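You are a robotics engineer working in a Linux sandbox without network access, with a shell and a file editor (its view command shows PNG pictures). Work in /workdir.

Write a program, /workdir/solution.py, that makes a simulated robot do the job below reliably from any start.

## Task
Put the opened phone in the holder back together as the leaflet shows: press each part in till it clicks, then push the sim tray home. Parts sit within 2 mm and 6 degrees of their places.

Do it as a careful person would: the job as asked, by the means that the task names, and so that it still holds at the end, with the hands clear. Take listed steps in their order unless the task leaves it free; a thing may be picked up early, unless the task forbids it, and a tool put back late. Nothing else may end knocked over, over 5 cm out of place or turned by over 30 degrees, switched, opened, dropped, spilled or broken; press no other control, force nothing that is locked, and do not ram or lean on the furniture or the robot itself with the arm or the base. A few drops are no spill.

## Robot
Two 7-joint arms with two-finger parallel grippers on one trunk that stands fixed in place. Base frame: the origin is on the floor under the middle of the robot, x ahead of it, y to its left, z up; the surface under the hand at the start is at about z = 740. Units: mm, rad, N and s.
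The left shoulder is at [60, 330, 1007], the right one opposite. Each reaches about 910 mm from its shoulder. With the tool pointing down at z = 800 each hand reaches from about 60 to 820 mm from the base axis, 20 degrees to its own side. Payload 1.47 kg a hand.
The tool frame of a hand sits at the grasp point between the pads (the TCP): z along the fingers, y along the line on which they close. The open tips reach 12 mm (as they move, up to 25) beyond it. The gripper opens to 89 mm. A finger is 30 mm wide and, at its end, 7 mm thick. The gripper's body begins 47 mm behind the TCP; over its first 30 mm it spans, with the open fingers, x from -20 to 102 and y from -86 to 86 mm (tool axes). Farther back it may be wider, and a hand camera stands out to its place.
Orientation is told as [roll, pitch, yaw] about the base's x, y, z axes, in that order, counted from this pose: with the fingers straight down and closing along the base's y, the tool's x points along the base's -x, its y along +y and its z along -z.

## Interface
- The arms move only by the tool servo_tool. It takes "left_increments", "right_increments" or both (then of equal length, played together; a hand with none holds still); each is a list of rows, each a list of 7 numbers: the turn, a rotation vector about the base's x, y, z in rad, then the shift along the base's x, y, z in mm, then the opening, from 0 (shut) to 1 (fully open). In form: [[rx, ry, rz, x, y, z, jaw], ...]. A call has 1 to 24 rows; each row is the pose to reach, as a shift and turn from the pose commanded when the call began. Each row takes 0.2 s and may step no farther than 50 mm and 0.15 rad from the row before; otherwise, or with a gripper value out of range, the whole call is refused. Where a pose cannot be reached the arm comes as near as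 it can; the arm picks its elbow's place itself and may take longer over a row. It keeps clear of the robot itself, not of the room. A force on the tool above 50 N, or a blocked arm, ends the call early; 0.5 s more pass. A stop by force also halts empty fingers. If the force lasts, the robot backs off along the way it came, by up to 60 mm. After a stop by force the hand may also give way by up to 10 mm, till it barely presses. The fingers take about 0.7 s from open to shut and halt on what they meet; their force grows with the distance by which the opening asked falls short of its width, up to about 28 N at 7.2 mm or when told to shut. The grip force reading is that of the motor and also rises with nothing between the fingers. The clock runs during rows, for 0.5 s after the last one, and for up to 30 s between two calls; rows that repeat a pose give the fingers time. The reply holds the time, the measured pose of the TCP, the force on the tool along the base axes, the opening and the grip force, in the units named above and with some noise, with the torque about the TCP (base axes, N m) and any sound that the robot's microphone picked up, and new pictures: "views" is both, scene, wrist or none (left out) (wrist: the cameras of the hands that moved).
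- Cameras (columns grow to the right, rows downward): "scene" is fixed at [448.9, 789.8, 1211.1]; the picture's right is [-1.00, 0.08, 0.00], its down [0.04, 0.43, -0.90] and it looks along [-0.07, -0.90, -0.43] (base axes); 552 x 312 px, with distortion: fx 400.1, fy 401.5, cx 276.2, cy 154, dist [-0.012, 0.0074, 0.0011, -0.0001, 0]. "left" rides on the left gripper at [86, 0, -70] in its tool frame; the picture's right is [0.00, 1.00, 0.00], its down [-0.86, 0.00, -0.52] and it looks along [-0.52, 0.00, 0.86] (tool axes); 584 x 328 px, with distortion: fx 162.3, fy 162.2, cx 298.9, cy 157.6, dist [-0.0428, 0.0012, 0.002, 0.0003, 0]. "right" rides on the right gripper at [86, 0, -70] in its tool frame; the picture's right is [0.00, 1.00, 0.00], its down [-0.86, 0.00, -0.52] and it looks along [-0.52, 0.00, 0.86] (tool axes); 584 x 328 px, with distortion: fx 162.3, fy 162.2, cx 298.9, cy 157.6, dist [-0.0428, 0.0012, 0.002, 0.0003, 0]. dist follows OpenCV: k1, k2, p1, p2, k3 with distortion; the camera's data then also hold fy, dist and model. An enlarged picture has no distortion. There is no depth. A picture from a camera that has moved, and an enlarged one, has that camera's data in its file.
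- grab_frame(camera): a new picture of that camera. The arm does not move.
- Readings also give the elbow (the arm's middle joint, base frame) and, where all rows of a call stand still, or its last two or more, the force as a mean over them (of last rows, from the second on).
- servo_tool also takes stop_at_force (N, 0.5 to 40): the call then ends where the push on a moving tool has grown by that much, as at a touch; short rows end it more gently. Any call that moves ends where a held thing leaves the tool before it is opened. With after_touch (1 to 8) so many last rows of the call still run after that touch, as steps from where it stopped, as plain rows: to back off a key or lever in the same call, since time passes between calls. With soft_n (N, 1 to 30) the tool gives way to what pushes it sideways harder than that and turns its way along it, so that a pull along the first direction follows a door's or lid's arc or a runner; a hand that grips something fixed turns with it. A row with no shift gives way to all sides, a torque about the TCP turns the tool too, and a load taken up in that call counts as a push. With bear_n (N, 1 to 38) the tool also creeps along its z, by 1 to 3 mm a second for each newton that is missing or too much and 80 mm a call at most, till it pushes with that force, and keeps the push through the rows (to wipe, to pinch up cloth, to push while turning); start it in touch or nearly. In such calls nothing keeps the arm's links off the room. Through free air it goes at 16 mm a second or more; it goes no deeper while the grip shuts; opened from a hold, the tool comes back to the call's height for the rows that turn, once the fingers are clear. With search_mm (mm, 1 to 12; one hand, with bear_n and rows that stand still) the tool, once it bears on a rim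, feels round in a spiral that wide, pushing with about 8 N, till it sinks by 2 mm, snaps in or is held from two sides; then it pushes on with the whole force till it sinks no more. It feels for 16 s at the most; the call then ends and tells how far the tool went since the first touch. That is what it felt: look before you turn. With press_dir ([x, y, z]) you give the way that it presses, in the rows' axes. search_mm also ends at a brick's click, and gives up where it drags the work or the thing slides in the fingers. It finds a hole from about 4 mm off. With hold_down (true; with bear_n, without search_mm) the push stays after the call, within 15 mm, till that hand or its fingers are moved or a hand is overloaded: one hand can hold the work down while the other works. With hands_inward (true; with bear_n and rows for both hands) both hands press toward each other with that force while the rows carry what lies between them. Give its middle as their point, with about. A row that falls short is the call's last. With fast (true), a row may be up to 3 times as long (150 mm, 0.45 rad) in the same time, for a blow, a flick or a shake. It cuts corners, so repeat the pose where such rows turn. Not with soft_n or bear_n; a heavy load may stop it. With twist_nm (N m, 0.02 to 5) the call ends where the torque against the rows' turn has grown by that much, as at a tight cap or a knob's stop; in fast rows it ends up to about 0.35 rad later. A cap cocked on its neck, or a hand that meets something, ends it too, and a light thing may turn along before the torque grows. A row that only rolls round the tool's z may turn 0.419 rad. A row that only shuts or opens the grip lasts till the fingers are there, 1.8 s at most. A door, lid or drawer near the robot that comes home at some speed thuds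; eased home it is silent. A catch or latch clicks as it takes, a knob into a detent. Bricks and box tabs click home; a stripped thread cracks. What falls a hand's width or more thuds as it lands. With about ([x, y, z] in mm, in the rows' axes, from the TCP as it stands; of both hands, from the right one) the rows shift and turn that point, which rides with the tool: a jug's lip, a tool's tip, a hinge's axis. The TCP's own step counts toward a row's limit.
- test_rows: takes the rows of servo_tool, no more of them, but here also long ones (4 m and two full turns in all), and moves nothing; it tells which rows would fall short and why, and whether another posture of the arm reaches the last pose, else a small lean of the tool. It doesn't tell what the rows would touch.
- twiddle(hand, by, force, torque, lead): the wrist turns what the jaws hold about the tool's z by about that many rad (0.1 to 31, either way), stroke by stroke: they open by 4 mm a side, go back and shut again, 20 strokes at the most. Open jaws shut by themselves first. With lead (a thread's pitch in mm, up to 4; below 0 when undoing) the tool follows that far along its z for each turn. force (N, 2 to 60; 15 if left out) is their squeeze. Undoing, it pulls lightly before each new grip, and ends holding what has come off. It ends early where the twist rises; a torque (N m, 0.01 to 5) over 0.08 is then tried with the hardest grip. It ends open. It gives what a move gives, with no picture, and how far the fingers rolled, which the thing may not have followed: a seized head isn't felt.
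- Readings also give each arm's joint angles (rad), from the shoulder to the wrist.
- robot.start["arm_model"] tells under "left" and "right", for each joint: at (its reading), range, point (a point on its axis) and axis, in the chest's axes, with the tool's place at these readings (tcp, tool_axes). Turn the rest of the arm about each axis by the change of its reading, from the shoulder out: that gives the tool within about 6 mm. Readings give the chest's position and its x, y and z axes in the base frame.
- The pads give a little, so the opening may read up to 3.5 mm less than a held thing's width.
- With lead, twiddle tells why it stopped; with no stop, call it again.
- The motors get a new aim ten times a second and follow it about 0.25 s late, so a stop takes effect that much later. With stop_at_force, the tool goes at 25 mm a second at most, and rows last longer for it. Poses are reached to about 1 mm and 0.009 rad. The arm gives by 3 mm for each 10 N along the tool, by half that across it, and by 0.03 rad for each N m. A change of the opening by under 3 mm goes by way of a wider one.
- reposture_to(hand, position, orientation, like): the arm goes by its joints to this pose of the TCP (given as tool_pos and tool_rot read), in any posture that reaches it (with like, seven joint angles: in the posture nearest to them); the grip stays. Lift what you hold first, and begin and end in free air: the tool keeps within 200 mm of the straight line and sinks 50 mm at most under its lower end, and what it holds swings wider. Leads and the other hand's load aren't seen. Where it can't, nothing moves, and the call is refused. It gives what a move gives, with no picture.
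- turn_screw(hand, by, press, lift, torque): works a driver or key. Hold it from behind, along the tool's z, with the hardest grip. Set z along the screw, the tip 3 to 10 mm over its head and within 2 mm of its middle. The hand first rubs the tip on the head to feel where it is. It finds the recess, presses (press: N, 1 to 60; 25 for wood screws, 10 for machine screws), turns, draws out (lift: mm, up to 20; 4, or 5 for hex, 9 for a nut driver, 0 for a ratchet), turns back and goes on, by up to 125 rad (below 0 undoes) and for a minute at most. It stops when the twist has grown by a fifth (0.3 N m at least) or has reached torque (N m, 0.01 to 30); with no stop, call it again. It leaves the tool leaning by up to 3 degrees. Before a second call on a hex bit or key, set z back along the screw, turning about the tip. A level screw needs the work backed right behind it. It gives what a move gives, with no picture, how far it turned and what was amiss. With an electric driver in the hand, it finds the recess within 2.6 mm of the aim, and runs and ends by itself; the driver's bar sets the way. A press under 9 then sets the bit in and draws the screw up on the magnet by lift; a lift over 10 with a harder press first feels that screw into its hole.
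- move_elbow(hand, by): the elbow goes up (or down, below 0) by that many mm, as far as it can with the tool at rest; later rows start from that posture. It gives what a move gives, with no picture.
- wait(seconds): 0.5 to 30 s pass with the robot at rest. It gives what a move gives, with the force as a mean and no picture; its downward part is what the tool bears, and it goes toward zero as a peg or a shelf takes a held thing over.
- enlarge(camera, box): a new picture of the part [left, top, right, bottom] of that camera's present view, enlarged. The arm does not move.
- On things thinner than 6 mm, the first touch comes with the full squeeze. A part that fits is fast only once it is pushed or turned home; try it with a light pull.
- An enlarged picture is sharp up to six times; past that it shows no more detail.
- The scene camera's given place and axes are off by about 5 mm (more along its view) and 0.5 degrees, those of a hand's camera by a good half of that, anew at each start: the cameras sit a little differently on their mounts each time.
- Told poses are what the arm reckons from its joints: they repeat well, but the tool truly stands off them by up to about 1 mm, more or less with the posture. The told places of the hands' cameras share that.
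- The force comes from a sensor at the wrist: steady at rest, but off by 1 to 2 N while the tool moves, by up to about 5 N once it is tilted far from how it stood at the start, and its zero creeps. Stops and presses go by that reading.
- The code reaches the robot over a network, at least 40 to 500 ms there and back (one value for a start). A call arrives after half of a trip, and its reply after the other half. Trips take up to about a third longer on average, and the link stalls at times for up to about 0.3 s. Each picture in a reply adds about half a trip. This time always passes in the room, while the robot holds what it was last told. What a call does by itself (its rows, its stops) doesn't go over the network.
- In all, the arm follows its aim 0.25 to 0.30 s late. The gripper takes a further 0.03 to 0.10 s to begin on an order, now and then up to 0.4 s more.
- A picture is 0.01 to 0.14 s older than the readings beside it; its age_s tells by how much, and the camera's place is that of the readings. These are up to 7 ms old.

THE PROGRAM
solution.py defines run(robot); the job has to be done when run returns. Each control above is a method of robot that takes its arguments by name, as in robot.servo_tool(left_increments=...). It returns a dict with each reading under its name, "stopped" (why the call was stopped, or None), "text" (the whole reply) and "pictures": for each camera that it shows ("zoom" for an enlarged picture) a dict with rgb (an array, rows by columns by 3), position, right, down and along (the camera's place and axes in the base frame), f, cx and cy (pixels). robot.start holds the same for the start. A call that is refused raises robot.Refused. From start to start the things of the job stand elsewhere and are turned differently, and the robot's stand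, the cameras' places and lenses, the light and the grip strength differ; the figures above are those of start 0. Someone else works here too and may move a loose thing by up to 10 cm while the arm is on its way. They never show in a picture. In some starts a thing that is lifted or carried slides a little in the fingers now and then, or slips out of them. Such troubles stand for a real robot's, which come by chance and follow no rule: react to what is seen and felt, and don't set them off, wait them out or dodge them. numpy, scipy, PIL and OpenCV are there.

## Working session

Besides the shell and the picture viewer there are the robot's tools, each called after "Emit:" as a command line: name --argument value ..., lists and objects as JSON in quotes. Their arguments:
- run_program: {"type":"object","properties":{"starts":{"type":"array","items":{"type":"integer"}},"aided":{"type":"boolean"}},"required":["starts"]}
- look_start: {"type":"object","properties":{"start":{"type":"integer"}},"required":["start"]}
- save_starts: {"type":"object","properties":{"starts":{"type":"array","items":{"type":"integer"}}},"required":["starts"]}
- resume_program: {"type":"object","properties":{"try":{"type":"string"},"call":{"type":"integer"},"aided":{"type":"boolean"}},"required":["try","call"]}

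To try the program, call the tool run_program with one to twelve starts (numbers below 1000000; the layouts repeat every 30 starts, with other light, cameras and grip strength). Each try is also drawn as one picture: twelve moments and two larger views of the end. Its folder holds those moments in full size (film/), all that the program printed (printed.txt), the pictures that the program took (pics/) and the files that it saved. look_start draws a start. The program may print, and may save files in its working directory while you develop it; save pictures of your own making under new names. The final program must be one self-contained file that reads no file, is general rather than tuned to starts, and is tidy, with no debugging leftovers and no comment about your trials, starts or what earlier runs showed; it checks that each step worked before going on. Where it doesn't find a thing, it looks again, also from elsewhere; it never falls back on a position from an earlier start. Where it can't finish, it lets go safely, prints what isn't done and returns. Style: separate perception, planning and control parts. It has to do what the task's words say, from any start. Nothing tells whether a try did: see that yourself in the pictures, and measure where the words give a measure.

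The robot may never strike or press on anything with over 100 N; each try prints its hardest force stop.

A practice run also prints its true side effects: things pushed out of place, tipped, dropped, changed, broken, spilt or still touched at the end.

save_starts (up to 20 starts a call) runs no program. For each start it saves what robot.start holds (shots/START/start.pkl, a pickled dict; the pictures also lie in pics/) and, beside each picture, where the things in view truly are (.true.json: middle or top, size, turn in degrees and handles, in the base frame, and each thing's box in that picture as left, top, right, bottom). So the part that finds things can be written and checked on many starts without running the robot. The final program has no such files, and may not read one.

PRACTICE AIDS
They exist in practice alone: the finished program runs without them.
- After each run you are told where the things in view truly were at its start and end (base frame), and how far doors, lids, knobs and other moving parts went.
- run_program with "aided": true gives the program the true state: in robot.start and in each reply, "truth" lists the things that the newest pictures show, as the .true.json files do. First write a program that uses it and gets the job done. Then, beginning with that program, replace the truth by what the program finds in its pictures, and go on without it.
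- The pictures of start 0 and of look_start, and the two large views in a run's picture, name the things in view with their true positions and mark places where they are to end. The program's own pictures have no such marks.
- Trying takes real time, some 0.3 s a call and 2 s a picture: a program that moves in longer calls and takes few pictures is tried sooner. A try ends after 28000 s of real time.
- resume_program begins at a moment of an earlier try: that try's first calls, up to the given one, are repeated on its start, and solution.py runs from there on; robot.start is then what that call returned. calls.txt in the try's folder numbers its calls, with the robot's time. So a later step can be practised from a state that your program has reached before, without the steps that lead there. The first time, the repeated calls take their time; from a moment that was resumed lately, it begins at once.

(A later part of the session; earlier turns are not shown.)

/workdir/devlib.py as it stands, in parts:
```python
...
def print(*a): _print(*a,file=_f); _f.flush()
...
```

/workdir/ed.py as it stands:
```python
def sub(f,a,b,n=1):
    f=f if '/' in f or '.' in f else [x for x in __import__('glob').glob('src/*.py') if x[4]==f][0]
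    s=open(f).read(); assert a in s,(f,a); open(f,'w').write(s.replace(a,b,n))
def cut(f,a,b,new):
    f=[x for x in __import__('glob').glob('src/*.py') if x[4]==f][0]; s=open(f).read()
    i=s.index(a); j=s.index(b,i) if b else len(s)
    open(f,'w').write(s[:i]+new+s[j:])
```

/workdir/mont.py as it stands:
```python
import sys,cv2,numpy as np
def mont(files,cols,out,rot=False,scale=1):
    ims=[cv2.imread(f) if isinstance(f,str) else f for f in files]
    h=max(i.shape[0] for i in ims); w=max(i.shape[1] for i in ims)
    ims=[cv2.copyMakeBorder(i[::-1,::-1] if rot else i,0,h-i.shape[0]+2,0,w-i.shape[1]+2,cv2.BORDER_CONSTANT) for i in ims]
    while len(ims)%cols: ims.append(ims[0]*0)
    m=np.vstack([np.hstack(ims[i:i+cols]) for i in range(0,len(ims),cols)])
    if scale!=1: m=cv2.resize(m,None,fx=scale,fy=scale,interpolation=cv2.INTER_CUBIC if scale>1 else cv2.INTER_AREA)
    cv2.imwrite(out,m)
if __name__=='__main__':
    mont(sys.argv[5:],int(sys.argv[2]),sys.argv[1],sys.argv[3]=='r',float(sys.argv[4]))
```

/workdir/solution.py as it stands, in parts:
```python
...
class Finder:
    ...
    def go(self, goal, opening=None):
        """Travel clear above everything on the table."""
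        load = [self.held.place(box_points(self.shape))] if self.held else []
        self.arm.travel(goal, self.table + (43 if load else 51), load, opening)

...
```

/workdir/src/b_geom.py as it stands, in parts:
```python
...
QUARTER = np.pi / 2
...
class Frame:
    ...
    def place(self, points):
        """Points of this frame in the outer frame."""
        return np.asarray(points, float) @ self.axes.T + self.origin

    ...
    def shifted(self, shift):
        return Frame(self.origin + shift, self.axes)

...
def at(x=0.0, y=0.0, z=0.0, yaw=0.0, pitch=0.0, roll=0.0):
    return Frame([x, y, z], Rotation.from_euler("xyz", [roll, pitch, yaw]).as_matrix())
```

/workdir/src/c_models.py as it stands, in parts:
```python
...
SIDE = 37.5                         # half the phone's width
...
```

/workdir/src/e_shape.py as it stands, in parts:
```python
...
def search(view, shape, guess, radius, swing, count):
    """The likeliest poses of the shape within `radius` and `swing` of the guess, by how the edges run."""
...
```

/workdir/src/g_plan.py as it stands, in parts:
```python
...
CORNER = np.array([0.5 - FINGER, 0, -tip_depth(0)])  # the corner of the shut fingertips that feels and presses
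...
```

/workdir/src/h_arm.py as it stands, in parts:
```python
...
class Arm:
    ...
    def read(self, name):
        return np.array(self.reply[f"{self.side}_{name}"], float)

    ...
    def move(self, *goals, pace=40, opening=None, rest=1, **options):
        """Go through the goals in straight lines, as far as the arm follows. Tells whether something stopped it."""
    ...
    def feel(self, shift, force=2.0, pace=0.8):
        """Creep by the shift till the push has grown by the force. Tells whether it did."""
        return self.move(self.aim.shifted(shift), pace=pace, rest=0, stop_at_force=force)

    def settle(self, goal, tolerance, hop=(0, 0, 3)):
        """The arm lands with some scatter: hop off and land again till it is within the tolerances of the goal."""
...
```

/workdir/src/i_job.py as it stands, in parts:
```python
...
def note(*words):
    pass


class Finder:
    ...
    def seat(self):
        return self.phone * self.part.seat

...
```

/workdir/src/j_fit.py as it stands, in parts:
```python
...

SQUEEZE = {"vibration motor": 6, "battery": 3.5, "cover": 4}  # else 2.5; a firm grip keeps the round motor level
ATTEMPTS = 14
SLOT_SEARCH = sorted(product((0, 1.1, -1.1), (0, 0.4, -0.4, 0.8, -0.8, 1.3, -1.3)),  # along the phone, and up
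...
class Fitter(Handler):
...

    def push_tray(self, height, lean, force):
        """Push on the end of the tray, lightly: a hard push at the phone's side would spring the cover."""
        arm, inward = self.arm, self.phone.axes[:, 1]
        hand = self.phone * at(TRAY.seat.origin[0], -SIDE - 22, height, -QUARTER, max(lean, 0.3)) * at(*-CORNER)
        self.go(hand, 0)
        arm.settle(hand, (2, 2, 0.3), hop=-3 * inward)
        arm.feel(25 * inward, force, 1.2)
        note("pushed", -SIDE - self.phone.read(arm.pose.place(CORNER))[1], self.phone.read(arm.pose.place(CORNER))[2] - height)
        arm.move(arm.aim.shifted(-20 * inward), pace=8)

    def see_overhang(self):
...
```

View /workdir/runs/060_start1000/film.png

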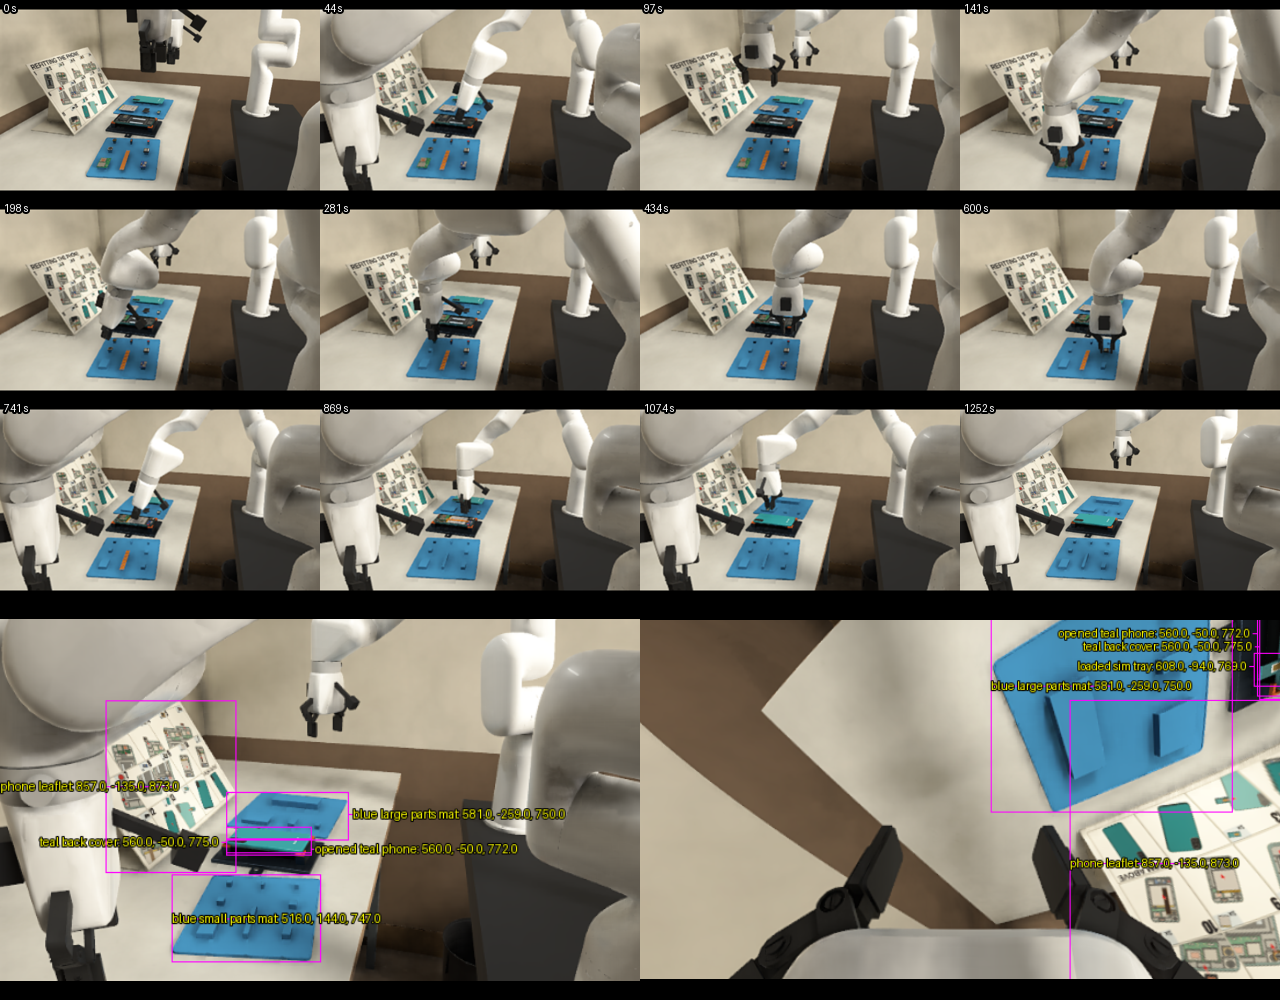

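```bash
cd /workdir; P=runs/060_start1000/pics; python mont.py pics/a.png 3 n 0.72 $P/546_zoom.png $P/549_zoom.png $P/552_zoom.png $P/560_zoom.png $P/561_zoom.png $P/579_zoom.png $P/592_zoom.png $P/600_zoom.png $P/630_zoom.png; sed -n 488,523p runs/060_start1000/calls.txt | tr '\n' ';'; P=runs/060_start1010/pics; ls $P/*.png | tail -22 | tr '\n' ' '; sed -n 405,450p runs/060_start1010/calls.txt | tr '\n' ';'
```

```text
488 1042.3 s servo_tool;489 1045.8 s servo_tool;490 1046.2 s enlarge;491 1050.9 s servo_tool;492 1053.1 s servo_tool;493 1053.6 s enlarge;494 1056.3 s servo_tool;495 1061.2 s servo_tool;496 1061.6 s enlarge;497 1063.8 s servo_tool;498 1067.2 s servo_tool;499 1068.8 s servo_tool;500 1071.5 s servo_tool;501 1073.8 s servo_tool;502 1075.8 s servo_tool;503 1076.2 s enlarge;504 1077.0 s enlarge;505 1078.7 s servo_tool;506 1080.4 s servo_tool;507 1082.0 s servo_tool;508 1083.7 s servo_tool;509 1085.3 s servo_tool;510 1086.9 s servo_tool;511 1090.2 s servo_tool;512 1091.6 s servo_tool;513 1093.7 s servo_tool;514 1095.2 s servo_tool;515 1097.1 s servo_tool;516 1100.0 s servo_tool;517 1104.8 s servo_tool;518 1106.6 s servo_tool;519 1107.9 s servo_tool;520 1112.5 s servo_tool;521 1113.9 s servo_tool;522 1114.4 s enlarge;523 1119.7 s servo_tool;runs/060_start1010/pics/450_zoom.png runs/060_start1010/pics/452_zoom.png runs/060_start1010/pics/455_zoom.png runs/060_start1010/pics/458_zoom.png runs/060_start1010/pics/464_zoom.png runs/060_start1010/pics/465_zoom.png runs/060_start1010/pics/476_zoom.png runs/060_start1010/pics/477_zoom.png runs/060_start1010/pics/480_zoom.png runs/060_start1010/pics/486_zoom.png runs/060_start1010/pics/488_zoom.png runs/060_start1010/pics/502_zoom.png runs/060_start1010/pics/503_zoom.png runs/060_start1010/pics/506_zoom.png runs/060_start1010/pics/516_zoom.png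 runs/060_start1010/pics/517_zoom.png runs/060_start1010/pics/526_zoom.png runs/060_start1010/pics/527_zoom.png runs/060_start1010/pics/529_zoom.png runs/060_start1010/pics/530_zoom.png runs/060_start1010/pics/532_zoom.png runs/060_start1010/pics/533_zoom.png 405 776.2 s servo_tool;406 777.4 s servo_tool;407 777.6 s enlarge;408 779.4 s servo_tool;409 781.7 s servo_tool;410 785.8 s servo_tool;411 787.4 s servo_tool;412 790.0 s servo_tool;413 790.3 s enlarge;414 790.8 s enlarge;415 792.2 s servo_tool;416 795.8 s servo_tool;417 797.0 s servo_tool;418 799.1 s servo_tool;419 800.3 s servo_tool;420 804.5 s servo_tool;421 806.1 s servo_tool;422 811.1 s servo_tool;423 815.1 s servo_tool;424 815.4 s enlarge;425 815.8 s enlarge;426 819.5 s servo_tool;427 820.8 s servo_tool;428 821.0 s enlarge;429 822.8 s servo_tool;430 825.1 s servo_tool;431 829.6 s servo_tool;432 831.2 s servo_tool;433 833.4 s servo_tool;434 833.7 s enlarge;435 835.5 s servo_tool;436 835.7 s enlarge;437 837.2 s servo_tool;438 841.0 s servo_tool;439 842.2 s servo_tool;440 844.4 s servo_tool;441 845.6 s servo_tool;442 847.5 s servo_tool;443 848.7 s servo_tool;444 850.9 s servo_tool;445 852.1 s servo_tool;446 855.9 s servo_tool;447 857.5 s servo_tool;448 860.8 s servo_tool;449 861.0 s enlarge;450 861.5 s enlarge;
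```

View /workdir/pics/a.png

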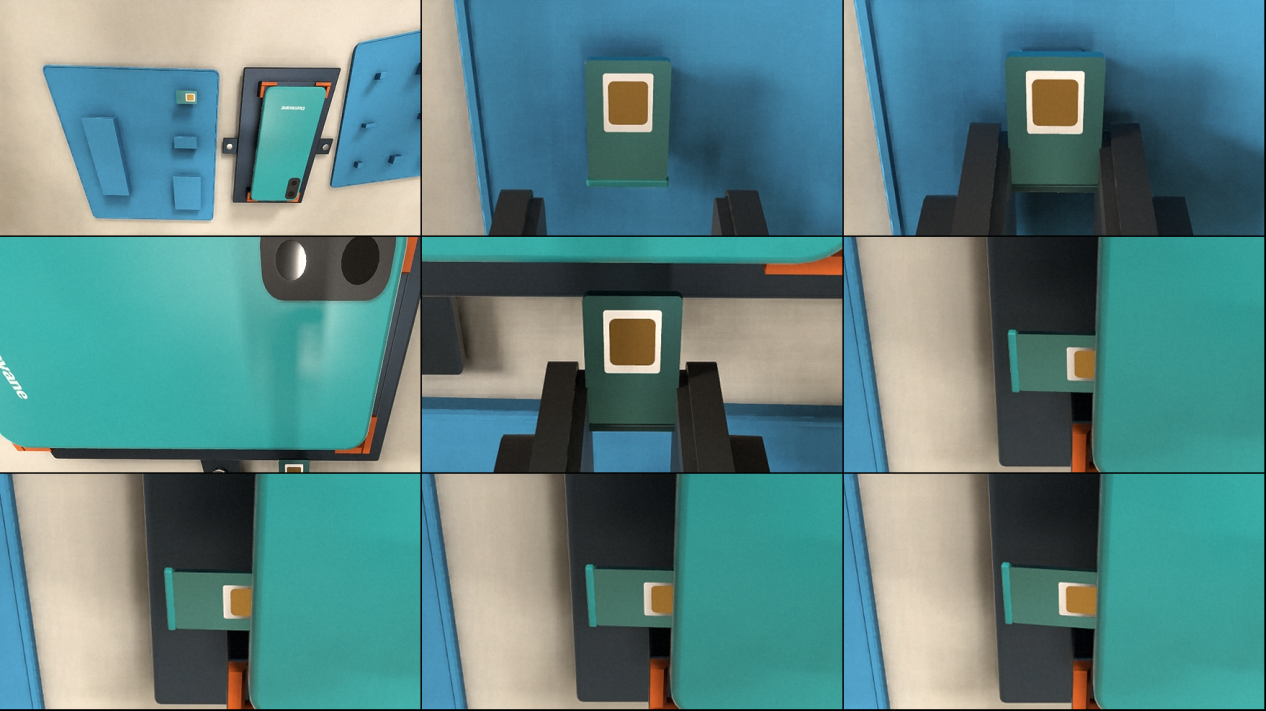

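```bash
cd /workdir; for f in runs/05[679]*/notes.txt; do echo "$(echo $f | cut -c15-17) $(sed -n '/===== sim/,$p' $f | awk '/^grip /{g=$3} /^slot/{gsub(/[][]/," "); s=s sprintf(" (%.1f %.1f|%.1f)",$3,$4,$6)} /overhang/{o=o" "$4} END{print "F"g, s, "OV", o}')"; done; P=runs/060_start1010/pics; python mont.py pics/a.png 3 n 0.72 $P/452_zoom.png $P/458_zoom.png $P/465_zoom.png $P/477_zoom.png $P/480_zoom.png $P/486_zoom.png $P/488_zoom.png $P/503_zoom.png $P/506_zoom.png $P/517_zoom.png $P/527_zoom.png $P/533_zoom.png
```

```text
511 F6.1  (7.2 -0.2|-1.3) (13.3 -0.2|-1.3) OV  15.50 0.00
512 F7.4  (7.1 0.2|-0.5) (13.1 -0.2|-1.1) OV  14.25 0.00
513 F6.3  (7.4 0.6|-0.1) (13.6 0.6|0.2) OV  13.50 13.25 -0.12
514 F5.2  (-0.3 -0.8|-0.8) (7.1 0.5|-0.9) (13.2 0.2|-0.8) OV  14.00 0.00
515 F6.8  (7.1 -0.2|0.0) (13.2 -0.2|0.0) OV  13.75 -0.25
516 F7.0  (7.1 -0.4|0.2) (13.6 -0.4|0.6) OV  12.75 0.00
517 F8.0  (6.4 0.0|-0.5) (13.6 -0.2|-0.8) OV  14.00 0.25
518 F6.4  (6.6 0.0|1.3) (13.1 -0.3|1.0) OV  15.25 0.00
519 F6.3  (7.4 0.0|0.4) (12.7 -0.1|0.2) OV  14.00 0.25
520 F8.2  (5.3 0.0|-0.4) (13.0 0.1|-1.0) OV  14.00 0.00
521 F7.7  (4.5 0.3|-0.1) (8.7 0.1|-0.7) (12.6 0.1|-0.6) OV  14.62 0.12
522 F7.4  (7.1 -0.3|-0.3) (13.2 0.0|-0.1) OV  13.75 0.00
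523 F7.2  (6.5 -0.4|0.4) (13.7 -0.3|0.3) OV  13.25 0.25
524 F4.7  (7.4 -0.0|-0.8) (13.6 -0.1|-0.8) OV  14.38 0.00
525 F7.6  (6.8 0.1|0.3) (13.4 -0.2|0.2) OV  13.25 0.00
526 F  OV 
527 F4.2  (7.0 -0.1|-0.2) (13.5 0.3|-0.3) OV  15.38 0.00
528 F7.1  (7.5 0.0|0.3) (12.9 0.5|0.3) OV  13.75 13.75 0.00
529 F4.1  (7.3 0.1|-0.9) (13.2 -0.1|-0.7) OV  14.75 8.25 0.25
530 F8.1  (3.2 0.3|0.0) (8.1 0.6|-0.6) (12.5 0.5|-0.4) OV  14.50 0.00
531 F7.8  (7.0 -0.2|0.6) (13.5 -0.2|0.4) OV  13.50 0.00
532 F7.8  (1.9 -0.2|-0.2) (5.6 0.6|-0.4) (14.1 0.2|-0.7) OV  14.00 0.00
533 F6.8  (5.9 0.2|0.1) (13.4 -0.0|0.0) OV  14.75 0.00
534 F5.5  (2.5 0.2|0.2) (4.2 -0.2|0.3) (4.2 0.3|0.5) (3.9 0.1|-0.1) (4.2 0.1|-0.5) (3.6 0.6|-0.1) (3.6 -0.0|-0.2) (4.7 0.6|0.5) (8.2 0.1|-0.6) (14.0 0.6|-1.3) OV  13.75 0.25
565 F7.1  (2.7 -0.2|-1.2) (4.1 0.2|-0.8) (4.3 0.5|-0.8) (6.4 0.2|-1.2) (14.1 0.1|-1.2) OV  14.38 14.00 0.25
566 F7.7  (7.0 -0.2|0.3) (13.9 -0.2|0.1) OV  13.00 0.00
567 F8.0  (1.9 -0.5|-0.4) (6.2 -0.0|-0.5) (12.9 0.0|-0.4) OV  14.00 0.25
568 F7.3  (6.3 0.0|-1.7) (13.8 0.2|-1.9) OV  14.25 0.00
569 F5.1  (7.3 -0.2|0.1) (13.1 -0.4|-0.1) OV  14.25 0.00
570 F7.4  (5.4 -0.1|-0.8) (12.6 -0.4|-0.8) OV  15.00 0.00
571 F5.6  (6.7 0.3|-0.4) (13.9 0.5|-0.1) OV  13.50 13.25 0.00
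572 F6.8  (7.2 0.4|-0.2) (13.6 0.2|-0.1) OV  13.50 0.00
573 F6.6  (6.6 -0.4|-0.6) (14.3 -0.2|-0.3) OV  14.25 0.25
574 F6.9  (6.8 0.1|-0.2) (13.0 0.0|-0.6) OV  13.62 0.00
575 F7.6  (6.9 0.1|-0.7) (13.9 -0.2|-0.6) OV  14.75 0.00
576 F6.9  (3.5 -0.3|-0.4) (7.5 0.4|-0.4) (14.0 0.4|-0.5) OV  14.75 13.50 0.12
```

View /workdir/pics/a.png

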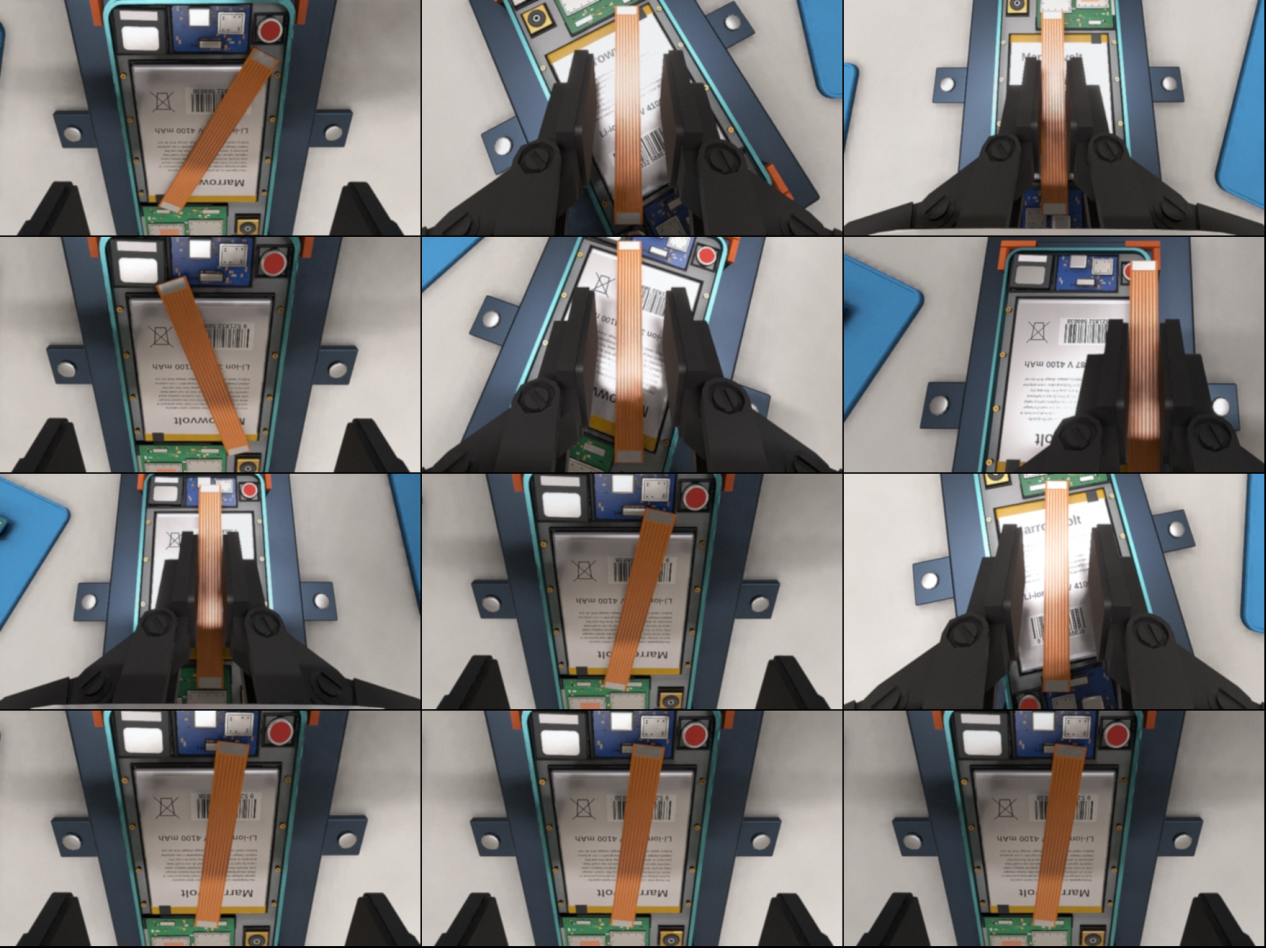

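```bash
cd /workdir; cat > rb.py <<'E'
import re,glob,sys,numpy as np
for f in sorted(sum((glob.glob('runs/%s_*/notes.txt'%r) for r in sys.argv[1:]),[])):
    t=open(f).read()
    if '===== ribbon' not in t: continue
    t=t.split('===== ribbon')[1].split('=====')[0]
    cur=None;kind='ped'
    for l in t.split('\n'):
        if l.startswith('* pinch ') and 'short' not in l: kind='pin'
        elif l.startswith('grip '): cur=[kind,l[5:]]; kind='ped'
        elif cur and l.startswith('in hand'): cur.append(re.sub(r'\s+',' ',l[15:].split(' c')[0]))
        elif cur and l.startswith('down'): cur.append('d'+l.split()[1][0]+l.split()[-1])
        elif cur and 'heard' in l: cur.append(l.split()[-1])
        elif cur and l.startswith('RETRY'): cur=None
        elif cur and l.startswith('in phone'):
            v=re.search(r'\[(.*?)\]',l)[1].split(); print(f[5:8],f[14:17],*cur,'=>',v[0],v[1],'yaw',v[5]); cur=None
E
python rb.py 056 057 058 | awk '{y=$NF; if (y<0) y=-y; print y, $0}' | sort -n | cut -d' ' -f2- 
```

```text
056 513 pin 12.00 9.3 48 [ 0.2 0.4 0.3 -4.1 0.6 2.6] s0.88 dT2.78 => 0.1 -0.1 yaw -0.
056 522 pin 11.90 11.4 48 [ 0.3 0.1 0.4 -0.6 1.3 -0.4] s0.95 dT1.95 => -0.1 0.4 yaw -0.
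056 520 ped 12.10 7.3 30 [-0.2 0.3 0.1 1.2 -0.1 0. ] s0.83 dT1.97 => 0.2 0. yaw 0.
057 531 ped 11.80 11.3 30 [ 0.8 -0.1 0.3 3. -0.8 0.1] s0.71 dT2.59 dT2.49 dT2.49 => 0.5 -0. yaw 0.
057 527 ped 12.00 9.4 30 [-0.2 -0. 0.8 -2.7 -0.1 0.1] s0.80 dT2.71 => 0.4 -0.2 yaw -0.1
057 525 ped 11.90 9.9 30 [-0.5 0.4 -0. 0.3 -0. 0.1] s0.76 dT2.27 dT2.37 dT2.47 dT2.27 => 0.2 0.3 yaw -0.2
057 528 ped 12.10 7.9 30 [ 0.1 0.1 0.1 0.7 -0. -0.1] s0.74 dT1.97 => 0. -0.1 yaw -0.2
057 530 ped 12.00 10.2 30 [-1. -0. 0.9 2.9 -0. -0. ] s0.70 dT3.08 dT3.18 dT3.08 dT2.98 => 0.1 0. yaw -0.3
056 515 pin 11.90 11.2 48 [ 0.4 -0.3 0.3 -1.2 1.7 0. ] s0.94 dT1.57 => 0.5 0.5 yaw 0.4
056 517 ped 11.90 7.7 30 [ 0.7 0.2 0.5 -3.3 -0.9 0.2] s0.64 dT3.29 dT3.19 dT3.09 dT2.90 => 0.1 0.2 yaw 0.4
056 519 ped 11.80 4.4 30 [ 0.1 -0.1 0.1 2.7 0.1 -0.9] s0.75 dT2.17 => 0.4 -0.3 yaw 0.4
056 521 pin 11.90 9.4 48 [-0. -0.3 0.4 0.3 1.6 0.1] s0.95 dT1.59 => 0.2 0.5 yaw -0.4
057 524 ped 12.00 10.2 30 [ 0.2 -0.2 0.5 5.4 -0. -0. ] s0.77 dT3.27 dT3.07 dT3.26 => 0.4 -0.1 yaw -0.4
057 526 ped 12.10 10.7 30 [ 4.9 -0.1 0.5 2.1 -0.1 0.1] s0.53 dT2.31 => -3.4 0.2 yaw -0.4
058 539 ped 11.80 9.9 30 [ 0.1 -0.2 0.4 -6.3 -0.1 0. ] s0.82 dT3.70 dT3.93 => 5.3 -3.1 yaw -0.4
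056 512 ped 12.00 10.8 30 [-0.6 0. 0.8 -7.1 -0.1 0.2] s0.72 dT3.95 => 0.2 0.2 yaw -0.5
057 532 ped 12.00 10.3 30 [-0.2 0.1 0.9 -2.4 -0.8 -0. ] s0.72 dT2.61 dT2.71 dT2.71 dT2.61 => 0.3 0.2 yaw 0.5
057 533 ped 12.00 7.1 30 [-0. 0.1 0.2 0.6 0. 0.1] s0.88 dT2.47 dT2.27 => 0.5 0.1 yaw -0.5
058 544 ped 12.00 5.0 30 [-0.5 0.3 0.2 2. -0.2 0. ] s0.70 dT2.04 => -5.1 -1.8 yaw -0.6
058 537 ped 12.00 9.5 30 [ 0.4 -0.1 0.4 -1.7 -0.7 0.1] s0.70 dT2.70 dT2.50 dT2.61 dT2.58 => -3.4 3.9 yaw -0.7
058 543 ped 12.20 10.4 30 [ 0.2 0.2 0.1 2.1 -0.1 -0.1] s0.83 dT2.25 => 2.3 -4.7 yaw -0.8
058 542 ped 11.90 9.8 30 [-0.8 0.1 0.3 1.3 0.2 0.1] s0.73 dT3.23 dT3.03 dT3.13 => -0.1 6.4 yaw -0.9
058 538 ped 11.90 11.1 30 [ 0.7 -0.2 0.2 -3.5 -0.1 0. ] s0.70 dT2.37 dT2.37 dT2.47 dT2.27 => -2.4 5. yaw -1.1
057 534 ped 12.20 5.3 30 [-0.4 0.3 -0.2 2.1 -0. 0.1] s0.80 dT2.05 => 0.5 0.2 yaw -1.2
058 535 ped 11.90 7.0 30 [ 0. 0.3 -0. -1.5 -0.1 -0. ] s0.79 dT2.87 dT2.78 => -4.9 3.2 yaw -1.2
058 540 ped 12.10 10.3 30 [-0. 0.2 -0. 1.4 -0.5 -0.5] s0.76 dT2.68 dT2.88 dT2.58 => 2. -1. yaw -1.4
058 536 ped 12.10 8.4 30 [-0.2 0.1 0.2 3.1 -0. -0. ] s0.73 dT2.75 dT2.55 dT2.55 => 3. 6.7 yaw -1.5
057 523 ped 12.00 7.9 30 [-0.5 -0. 0.7 2.1 -0.9 -0.6] s0.39 dT2.49 => 0.2 0.2 yaw -1.6
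058 541 ped 12.00 10.7 30 [ 0.5 0.4 0.4 -2.9 -1. -0.3] s0.72 dT2.29 dT2.19 dT2.29 dT2.31 => -1.4 -2.9 yaw -1.6
057 529 pin 12.10 8.9 48 [-0.2 0. 0.8 -1.7 0.9 -1.3] s0.86 dT2.05 => 0.1 -0.1 yaw 2.1
056 511 ped 12.20 9.0 30 [-0.2 0.2 0.1 -0.4 -0. 0. ] s0.73 dT2.35 => 0.3 -0.1 yaw 2.4
056 514 ped 12.00 10.3 30 [-0.4 0.2 0.5 -3.7 -0.1 0.1] s0.77 dT3.49 dT3.19 => 0.3 0.5 yaw 2.5
056 518 ped 12.00 4.9 30 [ 0.3 -0.2 0.6 -3.2 -0.1 0.1] s0.77 dT2.42 => 0.5 -0.2 yaw 2.7
056 516 ped 11.90 8.2 30 [-0.1 -0.1 0.5 4. -0.8 0. ] s0.76 dT3.57 dT3.47 dT3.79 => 0.2 -0.1 yaw 2.9
056 521 ped 11.90 9.3 30 [-0.3 0.3 1. 9. -0.8 -0. ] s0.61 dT4.81 dT4.71 dT4.81 => 0.4 -0.1 yaw 5.5
056 513 ped 12.00 8.0 30 [ 0.6 -0.1 0.4 -0.1 -0.6 0.2] s0.76 dT2.59 dT2.49 => 0.2 0.1 yaw 9.
056 515 ped 11.90 10.3 30 [ 0.2 0.6 0.7 3.4 -1. 0. ] s0.70 dT3.06 dT3.25 => 0.1 0. yaw 9.3
057 529 ped 12.10 8.3 30 [-0. 0.2 0.5 3.1 -0.6 -0. ] s0.69 dT3.23 => 0.2 -0. yaw 10.3
057 529 pin 12.10 6.9 48 [ 0.3 0.2 0.8 -0.2 2. 0.5] s0.93 dT1.68 => 0.5 0. yaw 10.6
056 522 ped 11.90 10.3 30 [ 0.3 0.4 1.2 5.5 -1. 0.1] s0.77 dT3.63 => 0.3 -0.1 yaw 13.7
056 513 pin 12.00 10.4 48 [ 0. 0.4 0.3 -0.2 0.3 1.8] s0.92 dT1.77 dT1.67 => 7.6 -7.5 yaw -16.8
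```

```bash
cd /workdir; python rb.py 059; echo; python rb.py 052 055 | grep pin | cut -c1-140 | head -40
```

```text
059 565 ped 12.00 10.0 30 [-0.1 0.6 0.5 7.5 -0.5 -0.1] s0.76 dT3.87 => 7.5 2.4 yaw 4.
059 565 pin 11.60 11.3 48 [-0.3 -0.9 0.1 -0.1 -0.5 -0.2] s0.88 dT0.44 dT0.64 dT0.64 dT0.54 => 7.7 -2.9 yaw 1.7
059 565 pin 12.00 10.2 48 [-0.2 -0.6 0.1 0.3 -0.4 -0.3] s0.83 dT0.49 => 0.5 0.4 yaw -0.6
059 566 ped 11.90 10.6 30 [-0.2 0.3 0.1 -1. -0.2 0. ] s0.74 dT2.74 dT2.74 dT2.84 => -4.8 1.2 yaw 1.4
059 566 pin 11.90 10.5 48 [ 0.1 -0.3 0.1 -0.9 -0.2 -0.4] s0.86 dT2.17 => 6.6 2.3 yaw -7.
059 566 pin 11.90 10.6 48 [-0.2 0.2 0.1 0.5 -0.5 -0.2] s0.93 dT0.22 => 0.2 0.3 yaw -0.4
059 567 ped 12.00 8.0 30 [ 0.2 0. 0.6 -3. -0.2 -0. ] s0.84 dT2.74 => -4.9 3. yaw 4.
059 567 pin 12.00 11.1 47 pop [-0.3 -1. -0.1 -0.7 1.1 -1.5] s0.97 dT3.13 => 6.9 1.3 yaw 2.
059 567 pin 12.00 11.1 48 [ 0.7 -0.2 -0.1 -1.1 1.3 -0.6] s0.95 dT2.97 => 0.3 0.3 yaw -0.1
059 568 ped 12.00 5.1 30 [ 0.3 -0.2 0.3 -0.8 -0.1 0.1] s0.86 dT2.40 => 6.8 -1. yaw 2.5
059 568 pin 12.00 11.1 48 [-0.1 1.5 0.2 -0.6 -3.2 1.3] s0.88 dT1.07 => 6.9 2.4 yaw 1.9
059 568 pin 12.00 10.9 49 [-0.1 0. 0. 0.3 0.6 -0.1] s0.93 dT1.52 => 0.3 0.1 yaw 1.
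059 569 ped 12.00 10.5 30 [-0.3 0.3 0.3 6.6 -0.1 -0.1] s0.76 dT3.65 dT3.77 => 4.8 -3.4 yaw 2.5
059 569 pin 12.00 10.2 48 [-0.2 -0.3 0.1 0.9 -0.3 0.3] s0.93 dT1.62 dT1.82 => -10.8 3.5 yaw -4.1
059 569 pin 9.90 5.0 48 [ 0.2 -0.2 -0. -0.8 0.3 0.1] s0.91 dT1.75 dT1.45 dT1.55 => -0.8 -0.1 yaw -0.2
059 570 ped 11.80 10.4 30 [ 0.2 -0.2 0.4 3.4 -0.2 -0. ] s0.85 dT1.93 => 2.8 -1.5 yaw 0.4
059 570 pin 11.80 11.7 48 [ 1. -0.2 -0. -0.6 -1.3 0.2] s0.77 dT2.85 => 9.6 5. yaw 4.5
059 570 pin 11.80 11.9 48 [ 0.2 0.3 0.6 -1.3 -0.1 1.2] s0.88 dT1.31 dT1.21 => 0.2 0.2 yaw -4.8
059 570 pin 11.80 12.0 48 [ 0.1 0.4 0.6 -2.2 0.7 0.8] s0.90 dT1.47 => 0.1 -0.3 yaw 4.1
059 571 ped 11.90 7.7 30 [-0.4 0. 0.2 0.8 -0.4 0.1] s0.79 dT2.65 => 5.8 -1.7 yaw 0.2
059 571 pin 11.90 9.3 48 [0.1 0.9 0.1 0.3 0. 0.5] s0.88 dT3.21 dT3.41 => 8.4 -2.5 yaw 2.8
059 571 pin 11.90 8.6 48 [ 0.3 0.4 0.1 0.2 -0.4 0.4] s0.82 dT0.46 dT0.26 dT0.56 => 0.3 0.5 yaw 0.1
059 572 ped 12.10 10.1 30 [ 0.6 0.1 0.3 3. -0.9 0. ] s0.79 dT2.74 dT2.84 dT2.74 dT2.74 => -3.9 -1.4 yaw -3.8
059 572 pin 12.10 9.9 48 [0.5 0.2 0.1 0.7 0.9 0.3] s0.92 dT3.41 dT3.01 dT3.08 dT3.08 => 5.2 -7.8 yaw -2.5
059 572 pin 12.10 10.9 48 [0.2 0.4 0.1 2.4 0.6 0.5] s0.84 snap dT1.23 pop => -0.3 0.1 yaw -0.4
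059 573 ped 11.90 5.1 30 [ 0.8 -0.1 0.6 0.4 -0.9 0.1] s0.84 dT2.96 => 2.5 1.3 yaw 0.7
059 574 ped 11.90 5.8 30 [ 0.2 0. 0.2 0.1 -0.6 -0. ] s0.87 dT3.22 => 6.3 -2.1 yaw 3.4
059 574 pin 11.90 9.3 48 [ 0.2 -0.2 0.1 0.5 -0.2 -0.1] s0.94 dT2.59 => 8.8 -4.8 yaw 4.6
059 574 pin 11.90 11.5 48 [ 0.3 0.1 0.1 -0.2 -0.3 0.2] s0.94 dT0.96 dT0.97 => 0.4 -0.1 yaw 0.3
059 575 ped 11.90 10.7 30 [-0.2 -0.3 0.3 -1.5 -0.2 -0. ] s0.74 dT2.44 dT2.34 dT2.36 dT2.44 => -4.7 0.9 yaw -1.4
059 575 pin 11.90 15.9 48 [-0.8 -0. 0.1 1.1 0.2 -0.4] s0.92 dT3.98 dT3.99 dT3.89 dT3.77 => 10.1 6.4 yaw -7.4
059 575 pin 11.90 12.6 48 [-0.4 0.4 0.1 0.8 0.2 0.2] s0.92 dT0.76 => 0.6 0.1 yaw -0.4
059 576 ped 12.00 9.3 30 [-0.5 0. 0.2 -0.2 0. 0. ] s0.79 dT2.55 dT2.56 => 7.5 -2.5 yaw -2.5
059 576 pin 12.00 9.0 48 [-0.1 -0. 0.1 0.3 -0.3 -0.3] s0.94 dT0.21 dT0.31 => 5.2 0.3 yaw -1.2
059 576 pin 12.00 10.0 48 [-0.2 -0.2 0. 1.1 0.2 -0.7] s0.94 dT1.61 dT1.91 => 0.2 0.1 yaw -0.3

052 450 pin 11.50 6.9 49 [ 0.5 0.1 0.6 0.5 -0.5 0.1] s0.85 dT0.11 => 0.3 0.7 yaw 0.9
052 451 pin 10.40 4.6 47 [ 0.1 -0. -0. -0.9 -1.7 0.2] s0.84 dT-0.08 => -0. 0.1 yaw 0.4
052 455 pin 11.20 7.7 47 [-0. 0.3 0.5 -1.1 0.2 0.1] s0.86 dT1.62 dT1.32 => -0.1 -1. yaw -0.4
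052 462 pin 10.50 4.5 38 [ 0.3 0.3 -1.1 0.4 1.9 -0.5] s0.83 snap dT2.69 => -0.6 0.2 yaw -0.1
052 470 pin 12.00 7.7 48 [-0.6 0. -0.3 1.2 -0.9 0.5] s0.91 dT0.98 => 0.1 0. yaw -0.3
052 473 pin 12.00 10.1 48 [-0.3 0.1 0.4 5.2 -0.8 0.4] s0.87 dT2.60 => -0.6 -0.4 yaw -2.5
052 477 pin 9.90 3.4 48 [-0.9 0.6 0.5 -0.9 -1.8 0. ] s0.83 dT3.06 => -0.4 0.2 yaw 0.2
055 481 pin 12.10 10.3 30 [-0.4 -0.3 -0.4 -3.2 0.7 -0.9] s0.89 dT1.46 dT1.66 dT1.66 => -0.1 -0.1 yaw -0.9
055 483 pin 12.00 11.0 30 [-0.3 0.1 0.1 -3.1 -0.2 0.3] s0.87 dT0.14 dT0.44 => 0.4 0.3 yaw 0.8
055 487 pin 12.00 10.4 48 [ 0.6 -0.2 -0.1 -0.6 -2.5 -0.1] s0.88 dT0.93 dT0.93 => 0.4 -0.4 yaw -8.7
055 487 pin 12.00 10.2 47 [-0.4 -0. 0.9 0.7 -1.2 -1. ] s0.88 dT1.48 => 0.1 -0.5 yaw -0.1
055 496 pin 11.90 9.1 48 [ 0.1 0.3 0.4 -0.7 -0.6 -0.3] s0.85 dT1.04 => -0.2 -0.3 yaw -0.7
055 499 pin 12.20 11.3 48 [ 0.7 -0.2 0.1 0.4 0.9 0.4] s0.59 dT0.32 pop => -0.9 0.1 yaw 0.
055 499 pin 11.50 13.7 39 [-0. -0.3 0.3 0.5 0.4 -0.3] s0.93 dT1.71 dT1.67 => 0. 0.5 yaw 0.3
055 502 pin 11.80 13.3 48 [ 0.2 -0.4 0.3 -1.3 0.1 0.4] s0.94 dT1.82 dT1.92 pop => -0.3 -0.2 yaw -0.3
```

```bash
cd /workdir; python - <<'E'
from ed import *
sub('j','''SQUEEZE = {"vibration motor": 6, "battery": 3.5, "cover": 4}  # else 2.5; a firm grip keeps the round motor level
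''','''SQUEEZE = {"vibration motor": 6, "battery": 3.5, "cover": 4, "sim tray": 4.5}  # mm; else 2.5
''')
sub('j','''    def push_tray(self, height, lean, force):
        """Push on the end of the tray, lightly: a hard push at the phone's side would spring the cover."""
        arm, inward = self.arm, self.phone.axes[:, 1]
        hand = self.phone * at(TRAY.seat.origin[0], -SIDE - 22, height, -QUARTER, max(lean, 0.3)) * at(*-CORNER)
        self.go(hand, 0)
        arm.settle(hand, (2, 2, 0.3), hop=-3 * inward)
        arm.feel(25 * inward, force, 1.2)
        note("pushed", -SIDE - self.phone.read(arm.pose.place(CORNER))[1], self.phone.read(arm.pose.place(CORNER))[2] - height)
        arm.move(arm.aim.shifted(-20 * inward), pace=8)
''','''    def push_tray(self, height, force, droops):
        """Push on the end of the tray, lightly: a hard push at the phone's side would spring the cover.

        While it droops out of its slot, the flat of the fingers brings it nearly home; their corner does the rest.
        """
        def hand(distance, lower=0):
            return self.phone * at(TRAY.seat.origin[0], -SIDE - distance, height - lower, -QUARTER, 0.3) * at(*-CORNER)

        arm, inward = self.arm, self.phone.axes[:, 1]
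        self.go(hand(28, 8 * droops), 0)
        if droops and arm.feel(27 * inward, force, 1.2):
            arm.move(hand(28, 8), hand(28), pace=8)
        else:
            arm.move(hand(10, 8 * droops), hand(10), pace=8)
        start = self.phone.read(arm.aim.place(CORNER))[1]
        arm.settle(arm.aim, (2, 2, 0.3), hop=-3 * inward)
        arm.feel((3 - SIDE - start) * inward, force, 1.2)
        note("pushed", -SIDE - start, -SIDE - self.phone.read(arm.pose.place(CORNER))[1], self.phone.read(arm.pose.place(CORNER))[2] - height)
        arm.move(arm.aim.shifted(-20 * inward), pace=8)
''')
E
sed -n '/def fit_tray/,/^def assemble/p' src/j_fit.py
```

```text
    def fit_tray(self, pose):
        arm = self.arm
        grip = plan_grip(self.reach, TRAY, pose, self.phone * MOUTH * at(0, 15))
        tray = self.slide_in(grip, self.grip_tray(pose, grip))
        height, self.held, self.whereabouts = self.phone.read(tray.origin)[2] - 0.3, None, tray
        arm.ease_fingers(grip.width + 8)
        arm.move(*(arm.aim.shifted(-back * self.phone.axes[:, 1]) for back in (6, 20)), pace=8)
        if self.see_overhang() < 6:
            raise Trouble("it did not stay in its slot")
        for force, lower in ((3, 0), (3, 0.7), (4, 0), (6, 0.7), (9, 0)):
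            self.refasten()
            self.push_tray(height - lower, grip.hand.tilt, force)
            if self.see_overhang() < 0.8 and self.progress.owed <= 0:
                return True
        raise Jammed("it does not go home")
```

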